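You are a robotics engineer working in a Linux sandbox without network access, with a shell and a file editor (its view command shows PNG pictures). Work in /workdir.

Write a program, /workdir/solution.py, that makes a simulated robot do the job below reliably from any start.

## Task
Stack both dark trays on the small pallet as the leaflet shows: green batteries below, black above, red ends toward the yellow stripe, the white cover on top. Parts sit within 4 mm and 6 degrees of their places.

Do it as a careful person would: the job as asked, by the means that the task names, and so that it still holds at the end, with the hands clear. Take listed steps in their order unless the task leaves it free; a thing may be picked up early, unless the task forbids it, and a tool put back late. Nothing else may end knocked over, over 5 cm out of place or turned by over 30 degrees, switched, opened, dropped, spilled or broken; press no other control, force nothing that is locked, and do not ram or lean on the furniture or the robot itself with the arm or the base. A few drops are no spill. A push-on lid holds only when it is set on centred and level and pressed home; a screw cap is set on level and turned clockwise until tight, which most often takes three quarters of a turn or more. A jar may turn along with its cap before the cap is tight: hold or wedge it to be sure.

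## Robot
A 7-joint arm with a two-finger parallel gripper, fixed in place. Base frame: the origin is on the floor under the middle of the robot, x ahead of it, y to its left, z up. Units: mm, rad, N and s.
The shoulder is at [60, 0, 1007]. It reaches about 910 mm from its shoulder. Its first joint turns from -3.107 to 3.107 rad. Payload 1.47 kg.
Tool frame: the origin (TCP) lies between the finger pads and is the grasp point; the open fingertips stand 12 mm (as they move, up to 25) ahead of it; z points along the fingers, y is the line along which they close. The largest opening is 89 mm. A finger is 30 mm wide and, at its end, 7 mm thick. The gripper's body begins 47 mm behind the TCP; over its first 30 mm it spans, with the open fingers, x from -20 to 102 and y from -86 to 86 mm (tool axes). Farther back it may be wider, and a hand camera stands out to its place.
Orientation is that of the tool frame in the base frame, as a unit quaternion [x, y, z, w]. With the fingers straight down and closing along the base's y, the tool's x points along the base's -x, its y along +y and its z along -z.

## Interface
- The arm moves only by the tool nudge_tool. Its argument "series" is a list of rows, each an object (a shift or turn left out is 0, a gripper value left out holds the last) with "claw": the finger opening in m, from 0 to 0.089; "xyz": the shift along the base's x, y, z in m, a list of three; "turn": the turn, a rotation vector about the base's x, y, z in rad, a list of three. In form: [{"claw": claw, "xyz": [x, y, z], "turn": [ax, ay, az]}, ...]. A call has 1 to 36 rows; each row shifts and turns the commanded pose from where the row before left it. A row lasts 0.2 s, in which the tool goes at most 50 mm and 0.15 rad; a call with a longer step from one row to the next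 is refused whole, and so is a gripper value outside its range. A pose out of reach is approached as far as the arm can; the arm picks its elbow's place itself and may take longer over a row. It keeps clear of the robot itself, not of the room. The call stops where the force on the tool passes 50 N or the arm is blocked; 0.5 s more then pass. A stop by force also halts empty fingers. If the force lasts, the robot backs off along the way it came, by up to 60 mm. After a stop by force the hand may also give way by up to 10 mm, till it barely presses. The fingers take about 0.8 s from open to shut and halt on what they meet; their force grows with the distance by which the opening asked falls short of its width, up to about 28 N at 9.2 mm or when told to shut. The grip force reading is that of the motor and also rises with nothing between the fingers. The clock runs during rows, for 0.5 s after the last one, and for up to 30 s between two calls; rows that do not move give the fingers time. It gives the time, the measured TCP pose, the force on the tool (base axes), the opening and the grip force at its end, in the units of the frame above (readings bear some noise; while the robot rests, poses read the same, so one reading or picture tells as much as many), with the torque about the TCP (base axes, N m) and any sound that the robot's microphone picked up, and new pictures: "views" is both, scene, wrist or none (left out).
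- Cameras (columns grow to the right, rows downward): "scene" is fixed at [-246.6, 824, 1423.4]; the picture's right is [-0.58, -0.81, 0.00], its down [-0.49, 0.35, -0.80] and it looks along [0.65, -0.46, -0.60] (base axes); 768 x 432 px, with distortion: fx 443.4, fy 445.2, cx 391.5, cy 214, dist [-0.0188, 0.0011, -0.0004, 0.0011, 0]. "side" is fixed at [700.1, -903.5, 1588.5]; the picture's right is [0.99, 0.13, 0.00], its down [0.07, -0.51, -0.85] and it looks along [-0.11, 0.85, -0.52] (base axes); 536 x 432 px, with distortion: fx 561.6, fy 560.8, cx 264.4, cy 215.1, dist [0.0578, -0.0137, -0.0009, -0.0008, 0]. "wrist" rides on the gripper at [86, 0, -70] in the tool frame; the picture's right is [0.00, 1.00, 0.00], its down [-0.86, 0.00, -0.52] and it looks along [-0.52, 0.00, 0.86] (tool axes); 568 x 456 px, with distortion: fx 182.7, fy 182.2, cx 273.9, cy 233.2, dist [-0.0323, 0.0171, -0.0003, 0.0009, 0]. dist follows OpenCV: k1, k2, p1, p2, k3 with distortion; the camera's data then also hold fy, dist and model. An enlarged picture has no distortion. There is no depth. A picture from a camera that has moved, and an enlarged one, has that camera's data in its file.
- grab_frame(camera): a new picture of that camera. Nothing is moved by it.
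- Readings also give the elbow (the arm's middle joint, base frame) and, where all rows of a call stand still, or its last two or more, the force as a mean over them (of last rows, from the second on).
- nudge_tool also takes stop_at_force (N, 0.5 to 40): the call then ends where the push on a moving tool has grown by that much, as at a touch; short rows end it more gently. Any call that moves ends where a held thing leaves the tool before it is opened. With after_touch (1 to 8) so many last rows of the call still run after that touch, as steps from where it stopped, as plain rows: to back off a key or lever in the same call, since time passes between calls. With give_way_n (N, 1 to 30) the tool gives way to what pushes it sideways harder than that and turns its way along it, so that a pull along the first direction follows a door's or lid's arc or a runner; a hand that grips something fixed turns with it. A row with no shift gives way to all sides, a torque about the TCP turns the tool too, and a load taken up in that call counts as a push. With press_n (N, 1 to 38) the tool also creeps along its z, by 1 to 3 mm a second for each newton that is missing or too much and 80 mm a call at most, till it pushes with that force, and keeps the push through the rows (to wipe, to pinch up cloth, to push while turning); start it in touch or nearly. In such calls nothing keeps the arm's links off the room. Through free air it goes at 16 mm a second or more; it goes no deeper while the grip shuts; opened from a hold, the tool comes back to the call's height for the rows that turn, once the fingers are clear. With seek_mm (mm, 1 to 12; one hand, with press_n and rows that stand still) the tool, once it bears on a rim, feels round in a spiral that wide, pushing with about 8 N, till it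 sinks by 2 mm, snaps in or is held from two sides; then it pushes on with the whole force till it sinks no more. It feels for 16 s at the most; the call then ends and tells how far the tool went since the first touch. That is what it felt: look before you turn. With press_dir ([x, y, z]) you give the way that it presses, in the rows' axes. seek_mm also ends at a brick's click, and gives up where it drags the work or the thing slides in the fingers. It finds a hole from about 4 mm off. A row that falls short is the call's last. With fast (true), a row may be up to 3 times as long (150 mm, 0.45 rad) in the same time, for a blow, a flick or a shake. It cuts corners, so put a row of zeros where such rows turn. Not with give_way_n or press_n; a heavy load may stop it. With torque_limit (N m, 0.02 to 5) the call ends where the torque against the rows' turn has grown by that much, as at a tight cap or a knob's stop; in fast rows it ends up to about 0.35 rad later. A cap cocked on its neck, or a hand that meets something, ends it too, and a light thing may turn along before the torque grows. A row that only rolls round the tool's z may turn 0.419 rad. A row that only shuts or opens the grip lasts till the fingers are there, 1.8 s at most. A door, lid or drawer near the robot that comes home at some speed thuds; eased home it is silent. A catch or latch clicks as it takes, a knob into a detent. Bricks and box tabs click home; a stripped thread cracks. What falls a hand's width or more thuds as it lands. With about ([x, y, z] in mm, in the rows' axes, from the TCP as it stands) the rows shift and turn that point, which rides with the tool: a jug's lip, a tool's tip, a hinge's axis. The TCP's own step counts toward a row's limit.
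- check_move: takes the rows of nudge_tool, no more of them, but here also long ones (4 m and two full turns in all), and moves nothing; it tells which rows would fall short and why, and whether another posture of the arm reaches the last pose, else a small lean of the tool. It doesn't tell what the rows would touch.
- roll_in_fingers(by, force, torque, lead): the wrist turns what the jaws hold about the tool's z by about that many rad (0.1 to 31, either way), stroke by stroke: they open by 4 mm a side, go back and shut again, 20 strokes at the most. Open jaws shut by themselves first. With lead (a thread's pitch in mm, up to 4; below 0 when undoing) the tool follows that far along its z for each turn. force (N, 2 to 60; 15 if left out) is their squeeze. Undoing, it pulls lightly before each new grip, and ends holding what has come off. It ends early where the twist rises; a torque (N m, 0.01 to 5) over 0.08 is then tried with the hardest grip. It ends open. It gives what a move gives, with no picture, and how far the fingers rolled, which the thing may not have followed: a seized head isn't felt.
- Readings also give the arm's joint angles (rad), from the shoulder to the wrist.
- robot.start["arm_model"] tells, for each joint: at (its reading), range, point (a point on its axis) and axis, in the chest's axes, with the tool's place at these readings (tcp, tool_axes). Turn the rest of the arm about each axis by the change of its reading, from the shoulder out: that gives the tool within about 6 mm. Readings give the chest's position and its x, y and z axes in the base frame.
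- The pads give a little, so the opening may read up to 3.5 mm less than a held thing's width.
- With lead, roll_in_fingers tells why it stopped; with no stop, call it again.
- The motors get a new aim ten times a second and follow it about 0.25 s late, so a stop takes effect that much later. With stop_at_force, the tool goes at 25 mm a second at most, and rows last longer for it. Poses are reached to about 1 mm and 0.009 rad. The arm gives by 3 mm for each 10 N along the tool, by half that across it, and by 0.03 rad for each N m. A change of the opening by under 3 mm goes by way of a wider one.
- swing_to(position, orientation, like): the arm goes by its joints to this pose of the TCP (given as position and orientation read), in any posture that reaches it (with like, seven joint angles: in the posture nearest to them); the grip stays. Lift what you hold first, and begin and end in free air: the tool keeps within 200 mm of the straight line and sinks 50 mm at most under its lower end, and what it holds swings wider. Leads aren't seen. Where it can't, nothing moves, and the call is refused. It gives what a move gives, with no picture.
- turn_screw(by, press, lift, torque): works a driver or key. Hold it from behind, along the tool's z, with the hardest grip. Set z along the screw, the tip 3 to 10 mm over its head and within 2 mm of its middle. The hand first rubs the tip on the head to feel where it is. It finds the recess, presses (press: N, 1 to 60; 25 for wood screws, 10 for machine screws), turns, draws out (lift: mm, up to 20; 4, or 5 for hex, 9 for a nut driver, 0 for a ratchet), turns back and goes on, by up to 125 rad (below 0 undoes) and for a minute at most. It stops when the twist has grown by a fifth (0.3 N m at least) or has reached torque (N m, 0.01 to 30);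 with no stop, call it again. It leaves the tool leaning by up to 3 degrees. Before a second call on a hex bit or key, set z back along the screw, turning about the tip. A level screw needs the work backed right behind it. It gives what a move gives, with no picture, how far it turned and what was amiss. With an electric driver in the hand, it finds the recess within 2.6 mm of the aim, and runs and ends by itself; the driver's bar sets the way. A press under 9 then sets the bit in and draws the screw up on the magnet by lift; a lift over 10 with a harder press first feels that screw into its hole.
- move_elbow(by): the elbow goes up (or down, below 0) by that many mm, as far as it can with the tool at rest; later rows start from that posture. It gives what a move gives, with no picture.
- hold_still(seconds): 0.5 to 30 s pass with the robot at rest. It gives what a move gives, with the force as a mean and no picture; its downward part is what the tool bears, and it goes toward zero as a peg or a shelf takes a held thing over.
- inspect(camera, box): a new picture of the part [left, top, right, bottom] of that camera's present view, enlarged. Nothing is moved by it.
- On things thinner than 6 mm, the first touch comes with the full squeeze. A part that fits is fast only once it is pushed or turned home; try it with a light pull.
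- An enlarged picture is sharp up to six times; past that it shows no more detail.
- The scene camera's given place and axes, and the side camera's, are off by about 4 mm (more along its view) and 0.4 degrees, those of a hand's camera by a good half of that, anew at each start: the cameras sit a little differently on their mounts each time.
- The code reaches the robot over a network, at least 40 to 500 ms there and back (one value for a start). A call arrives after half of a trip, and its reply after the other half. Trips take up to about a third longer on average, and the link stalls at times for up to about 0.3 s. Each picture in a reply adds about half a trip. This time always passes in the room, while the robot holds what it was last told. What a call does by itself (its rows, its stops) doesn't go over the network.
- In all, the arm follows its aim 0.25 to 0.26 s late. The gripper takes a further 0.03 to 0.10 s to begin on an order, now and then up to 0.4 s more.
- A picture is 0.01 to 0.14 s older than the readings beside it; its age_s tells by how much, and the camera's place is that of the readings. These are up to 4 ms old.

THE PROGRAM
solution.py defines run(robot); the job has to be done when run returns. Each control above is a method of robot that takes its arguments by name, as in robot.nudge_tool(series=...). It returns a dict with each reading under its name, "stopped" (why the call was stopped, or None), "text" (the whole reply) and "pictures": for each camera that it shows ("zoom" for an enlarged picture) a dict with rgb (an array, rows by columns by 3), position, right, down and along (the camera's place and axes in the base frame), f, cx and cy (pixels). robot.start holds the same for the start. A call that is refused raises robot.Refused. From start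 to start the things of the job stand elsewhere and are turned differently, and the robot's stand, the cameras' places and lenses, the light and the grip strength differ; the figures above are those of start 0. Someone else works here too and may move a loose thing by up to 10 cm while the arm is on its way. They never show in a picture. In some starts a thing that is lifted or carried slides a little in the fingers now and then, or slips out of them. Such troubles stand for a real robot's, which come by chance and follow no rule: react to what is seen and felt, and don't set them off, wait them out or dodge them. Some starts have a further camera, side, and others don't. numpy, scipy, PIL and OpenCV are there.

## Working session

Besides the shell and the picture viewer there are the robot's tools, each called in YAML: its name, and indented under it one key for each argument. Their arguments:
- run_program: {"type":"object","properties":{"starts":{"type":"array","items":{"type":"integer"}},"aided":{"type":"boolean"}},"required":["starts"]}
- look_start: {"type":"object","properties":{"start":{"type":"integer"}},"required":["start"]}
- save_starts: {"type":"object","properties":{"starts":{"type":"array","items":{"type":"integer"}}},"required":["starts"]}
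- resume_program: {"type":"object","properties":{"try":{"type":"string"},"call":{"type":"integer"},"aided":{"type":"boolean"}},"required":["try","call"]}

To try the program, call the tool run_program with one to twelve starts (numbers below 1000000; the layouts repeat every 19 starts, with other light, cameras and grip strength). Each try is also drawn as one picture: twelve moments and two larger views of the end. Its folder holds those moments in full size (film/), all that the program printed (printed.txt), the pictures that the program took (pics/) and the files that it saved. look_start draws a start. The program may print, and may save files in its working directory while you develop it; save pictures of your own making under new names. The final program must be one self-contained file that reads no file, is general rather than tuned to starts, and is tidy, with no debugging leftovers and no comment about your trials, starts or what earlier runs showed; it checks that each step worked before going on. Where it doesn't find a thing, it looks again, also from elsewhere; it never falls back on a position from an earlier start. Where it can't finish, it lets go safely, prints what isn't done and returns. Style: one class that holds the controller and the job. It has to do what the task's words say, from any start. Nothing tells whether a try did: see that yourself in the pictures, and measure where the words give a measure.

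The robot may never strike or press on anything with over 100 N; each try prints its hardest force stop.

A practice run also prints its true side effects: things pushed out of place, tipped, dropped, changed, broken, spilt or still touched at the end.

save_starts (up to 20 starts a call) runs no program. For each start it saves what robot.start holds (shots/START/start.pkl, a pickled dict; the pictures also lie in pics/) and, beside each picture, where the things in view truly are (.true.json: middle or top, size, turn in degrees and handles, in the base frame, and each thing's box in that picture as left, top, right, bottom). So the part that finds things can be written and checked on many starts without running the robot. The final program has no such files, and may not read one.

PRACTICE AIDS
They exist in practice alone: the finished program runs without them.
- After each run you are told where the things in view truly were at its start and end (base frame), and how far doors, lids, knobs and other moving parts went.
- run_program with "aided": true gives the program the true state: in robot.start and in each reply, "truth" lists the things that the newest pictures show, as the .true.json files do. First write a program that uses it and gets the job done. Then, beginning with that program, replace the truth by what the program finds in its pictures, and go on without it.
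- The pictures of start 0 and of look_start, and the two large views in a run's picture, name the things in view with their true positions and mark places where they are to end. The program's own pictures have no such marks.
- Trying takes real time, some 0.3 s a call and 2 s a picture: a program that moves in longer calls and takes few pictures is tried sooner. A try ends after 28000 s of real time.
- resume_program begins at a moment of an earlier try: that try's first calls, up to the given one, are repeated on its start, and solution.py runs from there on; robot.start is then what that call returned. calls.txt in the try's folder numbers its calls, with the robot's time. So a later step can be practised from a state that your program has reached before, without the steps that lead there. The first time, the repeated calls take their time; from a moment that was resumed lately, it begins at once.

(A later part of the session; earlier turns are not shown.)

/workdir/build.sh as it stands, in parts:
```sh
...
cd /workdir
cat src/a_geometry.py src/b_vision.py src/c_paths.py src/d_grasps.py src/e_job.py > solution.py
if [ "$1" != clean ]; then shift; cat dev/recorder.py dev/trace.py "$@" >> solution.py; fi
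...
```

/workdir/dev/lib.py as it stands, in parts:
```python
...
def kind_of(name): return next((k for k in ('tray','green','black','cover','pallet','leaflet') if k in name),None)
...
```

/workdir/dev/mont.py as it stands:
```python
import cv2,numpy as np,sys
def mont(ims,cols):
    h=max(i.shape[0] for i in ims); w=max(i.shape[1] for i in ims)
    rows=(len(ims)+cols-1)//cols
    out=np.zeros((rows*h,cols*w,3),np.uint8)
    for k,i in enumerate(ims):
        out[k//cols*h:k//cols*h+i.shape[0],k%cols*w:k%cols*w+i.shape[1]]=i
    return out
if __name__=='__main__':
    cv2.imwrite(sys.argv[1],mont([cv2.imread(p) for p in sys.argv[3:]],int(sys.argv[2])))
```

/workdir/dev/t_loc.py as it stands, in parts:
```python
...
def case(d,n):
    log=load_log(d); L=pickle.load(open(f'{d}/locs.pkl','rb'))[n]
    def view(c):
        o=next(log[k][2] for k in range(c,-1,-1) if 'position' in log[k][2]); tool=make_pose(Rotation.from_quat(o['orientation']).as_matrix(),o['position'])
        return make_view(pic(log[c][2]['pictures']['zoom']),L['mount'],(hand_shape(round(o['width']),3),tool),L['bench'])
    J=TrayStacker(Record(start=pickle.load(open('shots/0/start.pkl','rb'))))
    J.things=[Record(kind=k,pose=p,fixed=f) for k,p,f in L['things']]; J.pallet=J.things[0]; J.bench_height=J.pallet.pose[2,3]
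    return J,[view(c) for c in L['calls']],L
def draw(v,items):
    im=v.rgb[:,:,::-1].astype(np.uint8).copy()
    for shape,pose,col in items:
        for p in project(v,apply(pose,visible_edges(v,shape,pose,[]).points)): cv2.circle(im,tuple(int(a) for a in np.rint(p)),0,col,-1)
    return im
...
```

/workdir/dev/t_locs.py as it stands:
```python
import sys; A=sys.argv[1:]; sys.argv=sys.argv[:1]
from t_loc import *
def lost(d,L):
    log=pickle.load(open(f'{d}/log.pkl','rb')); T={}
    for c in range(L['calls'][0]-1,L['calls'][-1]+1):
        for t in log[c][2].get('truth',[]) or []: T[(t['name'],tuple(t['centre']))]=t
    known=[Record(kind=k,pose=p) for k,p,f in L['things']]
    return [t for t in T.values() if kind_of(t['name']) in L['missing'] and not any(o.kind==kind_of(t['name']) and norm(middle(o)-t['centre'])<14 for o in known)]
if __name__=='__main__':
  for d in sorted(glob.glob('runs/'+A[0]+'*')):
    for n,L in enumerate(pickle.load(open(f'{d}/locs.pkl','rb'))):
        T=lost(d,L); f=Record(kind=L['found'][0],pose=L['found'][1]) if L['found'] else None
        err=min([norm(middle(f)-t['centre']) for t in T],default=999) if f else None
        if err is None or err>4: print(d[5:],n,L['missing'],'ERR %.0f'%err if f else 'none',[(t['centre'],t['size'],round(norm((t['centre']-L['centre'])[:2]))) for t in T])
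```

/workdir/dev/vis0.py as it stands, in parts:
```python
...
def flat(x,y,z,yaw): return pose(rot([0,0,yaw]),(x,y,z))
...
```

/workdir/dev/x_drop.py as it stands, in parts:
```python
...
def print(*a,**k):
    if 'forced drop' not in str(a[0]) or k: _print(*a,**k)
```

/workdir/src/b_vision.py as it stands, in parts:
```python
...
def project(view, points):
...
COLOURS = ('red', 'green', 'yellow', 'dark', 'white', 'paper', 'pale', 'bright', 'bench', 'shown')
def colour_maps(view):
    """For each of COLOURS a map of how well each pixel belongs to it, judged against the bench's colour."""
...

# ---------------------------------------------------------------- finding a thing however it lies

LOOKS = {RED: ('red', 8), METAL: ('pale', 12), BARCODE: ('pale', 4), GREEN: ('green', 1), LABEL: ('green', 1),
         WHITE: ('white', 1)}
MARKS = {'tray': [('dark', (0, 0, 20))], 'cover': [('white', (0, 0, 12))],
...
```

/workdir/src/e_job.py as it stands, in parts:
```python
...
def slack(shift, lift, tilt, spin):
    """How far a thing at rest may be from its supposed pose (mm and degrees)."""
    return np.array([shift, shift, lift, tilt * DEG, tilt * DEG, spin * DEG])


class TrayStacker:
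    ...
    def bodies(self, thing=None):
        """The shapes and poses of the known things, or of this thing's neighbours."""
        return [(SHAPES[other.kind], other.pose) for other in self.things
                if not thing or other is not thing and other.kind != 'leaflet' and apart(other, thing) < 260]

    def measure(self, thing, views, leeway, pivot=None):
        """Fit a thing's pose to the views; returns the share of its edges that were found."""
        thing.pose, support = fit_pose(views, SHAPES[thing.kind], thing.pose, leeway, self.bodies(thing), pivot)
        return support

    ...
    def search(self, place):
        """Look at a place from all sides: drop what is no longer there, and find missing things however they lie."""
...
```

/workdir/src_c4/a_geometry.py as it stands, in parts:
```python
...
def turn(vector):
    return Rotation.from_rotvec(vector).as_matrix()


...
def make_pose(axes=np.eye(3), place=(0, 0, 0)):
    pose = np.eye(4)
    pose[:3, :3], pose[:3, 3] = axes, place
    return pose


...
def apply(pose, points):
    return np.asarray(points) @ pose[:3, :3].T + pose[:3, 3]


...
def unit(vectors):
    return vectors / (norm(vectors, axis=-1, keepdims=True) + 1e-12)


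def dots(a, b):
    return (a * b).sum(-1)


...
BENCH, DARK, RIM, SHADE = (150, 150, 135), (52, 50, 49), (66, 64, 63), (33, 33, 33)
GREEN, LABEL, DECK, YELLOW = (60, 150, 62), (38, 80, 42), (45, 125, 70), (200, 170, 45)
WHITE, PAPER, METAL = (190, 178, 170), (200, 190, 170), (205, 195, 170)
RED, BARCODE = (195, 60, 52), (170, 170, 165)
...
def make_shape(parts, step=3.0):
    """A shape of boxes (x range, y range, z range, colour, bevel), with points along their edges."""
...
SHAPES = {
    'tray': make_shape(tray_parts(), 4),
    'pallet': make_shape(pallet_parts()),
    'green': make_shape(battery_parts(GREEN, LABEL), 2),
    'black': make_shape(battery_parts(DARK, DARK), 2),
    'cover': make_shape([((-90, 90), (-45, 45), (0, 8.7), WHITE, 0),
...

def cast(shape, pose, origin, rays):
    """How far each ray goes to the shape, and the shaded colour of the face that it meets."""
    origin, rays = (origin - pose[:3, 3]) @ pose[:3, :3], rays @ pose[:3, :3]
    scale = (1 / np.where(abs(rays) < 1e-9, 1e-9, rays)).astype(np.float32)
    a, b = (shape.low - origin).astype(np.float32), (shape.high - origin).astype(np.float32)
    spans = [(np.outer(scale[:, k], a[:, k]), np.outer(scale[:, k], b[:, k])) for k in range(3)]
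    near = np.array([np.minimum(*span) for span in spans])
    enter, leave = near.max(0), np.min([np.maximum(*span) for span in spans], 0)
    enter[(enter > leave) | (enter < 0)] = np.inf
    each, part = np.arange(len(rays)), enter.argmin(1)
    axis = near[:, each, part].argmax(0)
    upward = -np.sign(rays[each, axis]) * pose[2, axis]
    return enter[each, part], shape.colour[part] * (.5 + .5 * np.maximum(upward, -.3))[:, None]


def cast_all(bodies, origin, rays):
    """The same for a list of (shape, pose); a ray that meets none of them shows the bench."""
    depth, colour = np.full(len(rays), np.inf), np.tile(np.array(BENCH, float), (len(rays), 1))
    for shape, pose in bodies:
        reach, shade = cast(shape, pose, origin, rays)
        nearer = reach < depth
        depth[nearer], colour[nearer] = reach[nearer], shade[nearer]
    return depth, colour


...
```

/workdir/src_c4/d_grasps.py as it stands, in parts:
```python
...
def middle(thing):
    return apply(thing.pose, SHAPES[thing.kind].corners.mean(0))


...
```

View /workdir/v/m.png

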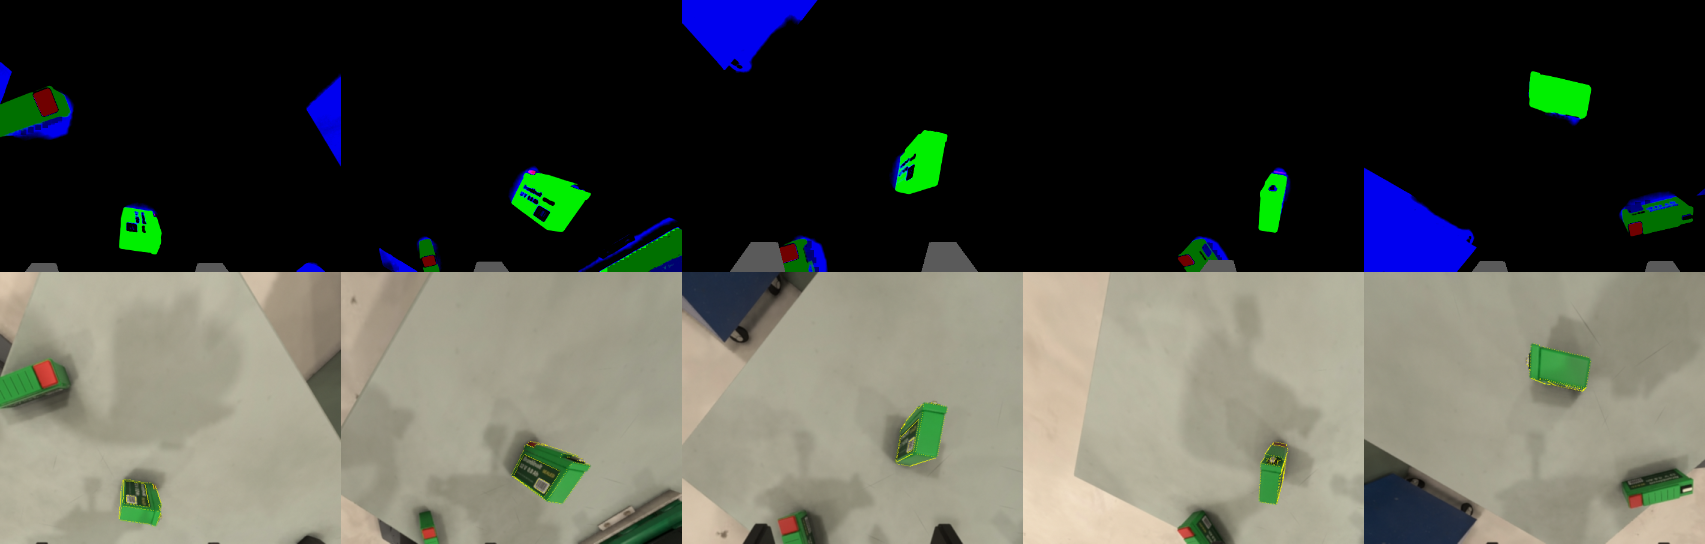

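```bash
cd /workdir && python3 - <<'EOF'
p='src/a_geometry.py'; s=open(p).read()
a=s.index("def cast(shape"); b=s.index("def cast_all")
s=s[:a]+'''def entries(low, high, origins, rays):
    """How far rays go into boxes: per axis, and in all (inf where they miss). Rays and origins are columns."""
    scale = 1 / np.where(abs(rays) < 1e-9, 1e-9, rays).astype(np.float32)[:, None]
    a, b = ((side.T[..., None].astype(np.float32) - origins[:, None].astype(np.float32)) * scale
            for side in (low, high))
    near = np.minimum(a, b)
    enter = near.max(0)
    enter[(enter > np.maximum(a, b).min(0)) | (enter < 0)] = np.inf
    return near, enter


def cast(shape, pose, origin, rays):
    """How far each ray goes to the shape, and the shaded colour of the face that it meets."""
    rays = rays @ pose[:3, :3]
    near, enter = entries(shape.low, shape.high, apply(inv(pose), origin)[:, None], np.ascontiguousarray(rays.T))
    each, part = np.arange(len(rays)), enter.argmin(0)
    axis = near[:, part, each].argmax(0)
    upward = -np.sign(rays[each, axis]) * pose[2, axis]
    return enter[part, each], shape.colour[part] * (.5 + .5 * np.maximum(upward, -.3))[:, None]


'''+s[b:]
open(p,'w').write(s)

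p='src/b_vision.py'; s=open(p).read()
a=s.index("LOOKS = {")
s=s[:a]+'''LOOKS = {RED: ('red', 4), METAL: ('pale', 4), BARCODE: ('pale', 2), GREEN: ('green', 1), LABEL: ('green', 1),
         WHITE: ('white', 1)}       # how a part shows, and how telling that is; all others are dark
MARKS = {'tray': [('dark', (0, 0, 20))], 'cover': [('white', (0, 0, 12))],
         'green': [('red', (-37.5, 0, 56)), ('green', (0, 0, 29))],
         'black': [('red', (-37.5, 0, 56)), ('dark', (0, 0, 29))]}
SKETCHES = dict(SHAPES, tray=make_shape([((-110, 110), (-65, 65), (7, 36), DARK, 0)] + [
    ((s * 88, s * 110), (t * 45, t * 65), (36, 80), DARK, 0) for s, t in product((-1, 1), repeat=2)]))


def make_evidence(view, bodies, cell):
    """For each colour, how much each cell of an enlarged view speaks for something besides the known bodies.

    A cell is that many mm wide at the distance of a search.
    """
    count = (view.size * SEARCH_DISTANCE / view.focal / cell).astype(int)
    pixels = (np.dstack(np.meshgrid(*map(np.arange, count))) + .5) * view.size / count - .5
    rays = unit(np.dstack([(pixels - view.centre) / view.focal, np.ones(count[::-1])]) @ view.pose[:3, :3].T)
    depth, drawn = cast_all(bodies, view.pose[:3, 3], rays.reshape(-1, 3))
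    drawn = cv2.resize(drawn.reshape(rays.shape).astype(np.float32), view.size.tolist(),
                       interpolation=cv2.INTER_NEAREST)
    expected = colour_maps(Record(rgb=drawn, hand=None, bench=BENCH, colours=None))
    seen = colour_maps(view)
    maps = seen * (1.6 - .85 * maximum_filter(expected, (1, 11, 11))) - .6 * seen[COLOURS.index('shown')]
    cells = [cv2.resize(one[1:-1, 1:-1], count.tolist(), interpolation=cv2.INTER_AREA).ravel() for one in maps]
    return Record(view=view, maps=maps, cells=np.array(cells), cell=cell, depth=depth,
                  rays=rays.reshape(-1, 3).astype(np.float32))


def explained(evidence, kind, axes, places):
    """How much of the evidence the thing would explain at each of many poses, as a share of its own size."""
    shape, total = SKETCHES[kind], 0
    names, stress = zip(*(LOOKS.get(tuple(colour), ('dark', 1)) for colour in shape.colour))
    radius, axes = norm(np.ptp(shape.corners, axis=0)) / 2, axes.astype(np.float32)
    for one in evidence:
        offsets = one.view.pose[:3, 3] - places
        centres = (axes @ shape.corners.mean(0) - offsets).astype(np.float32)
        guess, cell = np.nonzero(centres @ one.rays.T > np.sqrt(abs(dots(centres, centres) - radius ** 2))[:, None])
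        origins = np.einsum('ni,nij->jn', offsets, axes).astype(np.float32)[:, guess]
        rays = np.einsum('ni,nij->jn', one.rays[cell], axes[guess])
        hit = entries(shape.corners[:1], shape.corners[-1:], origins, rays)[1][0] < one.depth[cell] + 4
        enter = entries(shape.low, shape.high, origins.compress(hit, 1), rays.compress(hit, 1))[1]
        gains = (one.cells[[COLOURS.index(name) for name in names]] * np.c_[list(stress)])[enter.argmin(0), cell[hit]]
        gains *= enter.min(0) < one.depth[cell[hit]] + 4
        total += np.bincount(guess[hit], gains, len(places)) * one.cell ** 2
    return total / len(evidence) / (np.pi * radius ** 2)


def first_guesses(evidence, kind, centre, count):
    """Poses round centre that put one of the thing's marks where its colour is seen; half of them lie flat."""
    random, axes, places = np.random.default_rng(0), np.empty((0, 3, 3)), np.empty((0, 3))
    spots = centre + random.uniform((-220, -220, 0), (220, 220, 260), (400000, 3))
    pixels = [np.clip(project(one.view, spots) + 1.5, 0, one.view.size + 1).astype(int).T for one in evidence]
    for colour, mark in MARKS[kind]:
        votes = sum(one.maps[COLOURS.index(colour), y, x].clip(0) for one, (x, y) in zip(evidence, pixels))
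        if votes.max() > 1.3:
            odds = votes.astype(float) ** 5
            least_up = .5 if kind in ('tray', 'cover') else -1
            angles = random.uniform((0, least_up, 0), (2 * np.pi, 1, 2 * np.pi), (count, 3))
            angles[:, 1] = np.arccos(angles[:, 1])
            angles[::2, :2] = np.round(angles[::2, :2] / (np.pi / 2)) * np.pi / 2
            turned = Rotation.from_euler('zxz', angles).as_matrix()
            axes = np.vstack([axes, turned])
            places = np.vstack([places, random.choice(spots, count, p=odds / odds.sum()) - turned @ mark])
    return axes, places


def likely_poses(views, bodies, kind, centre, count=5):
    """The poses round centre, which lies on the bench, that best explain the colours; found by breeding guesses."""
    corners, random = SHAPES[kind].corners, np.random.default_rng(0)
    size, core = norm(np.ptp(corners, axis=0)), corners.mean(0)
    coarse, fine = ([make_evidence(view, bodies, size / cells) for view in views] for cells in (11, 20))
    axes, places = first_guesses(fine, kind, centre, 4000)
    for spread in (.24, .18, .13, .1, .075, .055, .04, .03, 0) if len(axes) else ():
        sunk = np.maximum(centre[2] - 3 - places[:, 2] - (axes[:, 2] @ corners.T).min(1), 0)
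        scores = explained(coarse if spread > .09 else fine, kind, axes, places)
        order = (sunk / 100 - .1 * abs(axes[:, 2]).max(1) - scores).argsort()
        middles = places + axes @ core
        kin = np.c_[middles / size * 3, axes[:, :, 0] * 1.5, axes[:, :, 2] * 1.5][order].round()
        leaders = order[np.sort(np.unique(kin, axis=0, return_index=True)[1])[:int(count + 250 * spread)]]
        if not spread:
            return [(scores[k], make_pose(axes[k], places[k])) for k in leaders]
        parents = np.tile(leaders, 30)
        noise = random.normal(0, spread, (len(parents), 6)) * (np.arange(len(parents)) >= len(leaders))[:, None]
        axes = turn(noise[:, 3:]) @ axes[parents]
        places = middles[parents] + noise[:, :3] * size / 4 - axes @ core
    return []

'''
s=s.replace("# ---------------------------------------------------------------- finding a thing however it lies\n\n","# ---------------------------------------------------------------- finding a thing however it lies\n\nSEARCH_DISTANCE = 280.0\n")
open(p,'w').write(s)
EOF
cat > dev/t_l2.py <<'EOF'
import sys; B=sys.argv[1:]; sys.argv=sys.argv[:1]
from t_locs import *
ims=[]
for a in B:
    d,n=a.split(':'); d='runs/'+d; J,views,L=case(d,int(n)); T=lost(d,L)[0]; kind=kind_of(T['name']); items=[]; t0=time.time()
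    c=likely_poses(views,J.bodies(),kind,L['centre']); print(a,f'{time.time()-t0:.1f}s')
    ev=[make_evidence(v,J.bodies(),norm(np.ptp(SHAPES[kind].corners,axis=0))/20) for v in views]
    for s0,pose in c:
        t=Record(kind=kind,pose=pose,fixed=False); m0=middle(t)
        for size in (6,3): sup=J.measure(t,views,slack(size,size,size,size),make_pose(place=middle(t)))
        s1=explained(ev,kind,t.pose[None,:3,:3],t.pose[None,:3,3])[0]
        print(' ',kind,f'{s0:.2f}->{s1:.2f} sup {sup:.2f} off',(m0-T['centre']).round(),(middle(t)-T['centre']).round(),'x',(t.pose[:3,0]*100).round(),'z',(t.pose[:3,2]*100).round()); items.append((sup+s1,t))
    best=[(SHAPES[t.kind],t.pose,(0,255,255)) for _,t in sorted(items,key=lambda i:-i[0])[:1]]
    for v in views[::2]:
        p=f'v/f_{len(ims)}.png'; cv2.imwrite(p,cv2.resize(draw(v,best),None,fx=.6,fy=.6,interpolation=cv2.INTER_AREA)); ims.append(p)
os.system('python3 dev/mont.py v/m.png 3 '+' '.join(ims))
EOF
export OMP_NUM_THREADS=1; time python3 dev/t_l2.py 013_start20:5 013_start21:0 013_start30:0 013_start30:8 013_start22:0
```

```text
013_start20:5 18.4s
  tray 0.92->0.93 sup 0.71 off [-0.  2. -1.] [ 1. -1. -0.] x [-31.  95.  -2.] z [ -2.   1. 100.]
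  tray 0.92->0.93 sup 0.71 off [ 2. -0.  3.] [ 1. -1. -0.] x [ 31. -95.   2.] z [ -2.   1. 100.]
  tray 0.91->0.93 sup 0.71 off [ 1. -1.  1.] [ 1. -1. -0.] x [-31.  95.  -2.] z [ -2.   1. 100.]
  tray 0.89->0.93 sup 0.71 off [ 2. -3.  5.] [ 1. -1. -0.] x [ 31. -95.   2.] z [ -2.   1. 100.]
  tray 0.84->0.92 sup 0.40 off [-6.  1.  3.] [ 1. -0.  0.] x [-30.  95.  -3.] z [ -8.   0. 100.]
013_start21:0 14.1s
  tray 0.64->0.64 sup 0.86 off [-1.  3.  5.] [-1.  1.  0.] x [ 67. -74.  -0.] z [  0.  -0. 100.]
  tray 0.63->0.64 sup 0.85 off [-0.  2.  8.] [-1.  1.  0.] x [-67.  74.   0.] z [ -0.  -0. 100.]
  tray 0.59->0.64 sup 0.86 off [ 3. -8.  9.] [-1.  1.  0.] x [-67.  74.   0.] z [  0.  -0. 100.]
  tray 0.58->0.57 sup 0.25 off [  5. -10.  20.] [ 10. -11.   8.] x [ 65. -72. -24.] z [ 16. -18.  97.]
  tray 0.57->0.58 sup 0.28 off [ 2. -1. 34.] [ 6. -1. 27.] x [-64.  73.  25.] z [27. -9. 96.]
013_start30:0 15.5s
  tray 0.81->0.81 sup 0.70 off [-2.  1. -0.] [-0.  0.  0.] x [-26.  96.  -3.] z [  0.   3. 100.]
  tray 0.81->0.81 sup 0.70 off [-0.  1. -2.] [-0.  0.  0.] x [ 26. -96.   3.] z [  0.   3. 100.]
  tray 0.78->0.81 sup 0.70 off [ 1. -1.  3.] [-0.  0.  0.] x [ 26. -96.   3.] z [  0.   3. 100.]
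  tray 0.78->0.81 sup 0.70 off [ 0. -4.  7.] [-0.  0.  0.] x [-26.  96.  -3.] z [  0.   3. 100.]
  tray 0.78->0.78 sup 0.29 off [ 7.  4. 14.] [ 7. -0.  6.] x [ 27. -96.  -4.] z [29.  4. 96.]
013_start30:8 13.6s
  green 0.34->0.34 sup 0.69 off [-0. -1.  0.] [-0. -1. -1.] x [ -0.  -0. 100.] z [27. 96.  0.]
  green 0.33->0.34 sup 0.69 off [-1. -1.  3.] [-0. -1. -1.] x [ -0.  -0. 100.] z [27. 96.  0.]
  green 0.30->0.30 sup 0.44 off [-1. -2.  3.] [ 1. -1. -1.] x [ -5.  -8. 100.] z [-25. -96.  -9.]
  green 0.30->0.31 sup 0.42 off [-2. -2.  3.] [-1. -1. -0.] x [ -2.  -6. 100.] z [-28. -96.  -6.]
  green 0.30->0.34 sup 0.68 off [ 4.  1. -0.] [-0. -1. -1.] x [ -0.  -0. 100.] z [27. 96.  0.]
013_start22:0 20.3s
  black 0.22->0.21 sup 0.57 off [-36.  39.   5.] [-37.  37.   4.] x [70. 71.  4.] z [ -2.  -3. 100.]
  black 0.21->0.21 sup 0.61 off [-38.  39.   7.] [-39.  40.   3.] x [70. 71.  5.] z [  7. -14.  99.]
  black 0.19->0.20 sup 0.74 off [ 0. -2.  3.] [-1. -1.  0.] x [70. 71. -0.] z [-62.  61.  49.]
  black 0.19->0.20 sup 0.74 off [ 1. -4.  2.] [-1. -1.  0.] x [70. 71. -0.] z [-62.  61.  49.]
  black 0.19->0.17 sup 0.29 off [-32.  38.  18.] [-33.  39.  14.] x [35. 94. -3.] z [-85.  33.  40.]
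real	2m26.848s
user	2m18.937s
sys	0m6.521s
```

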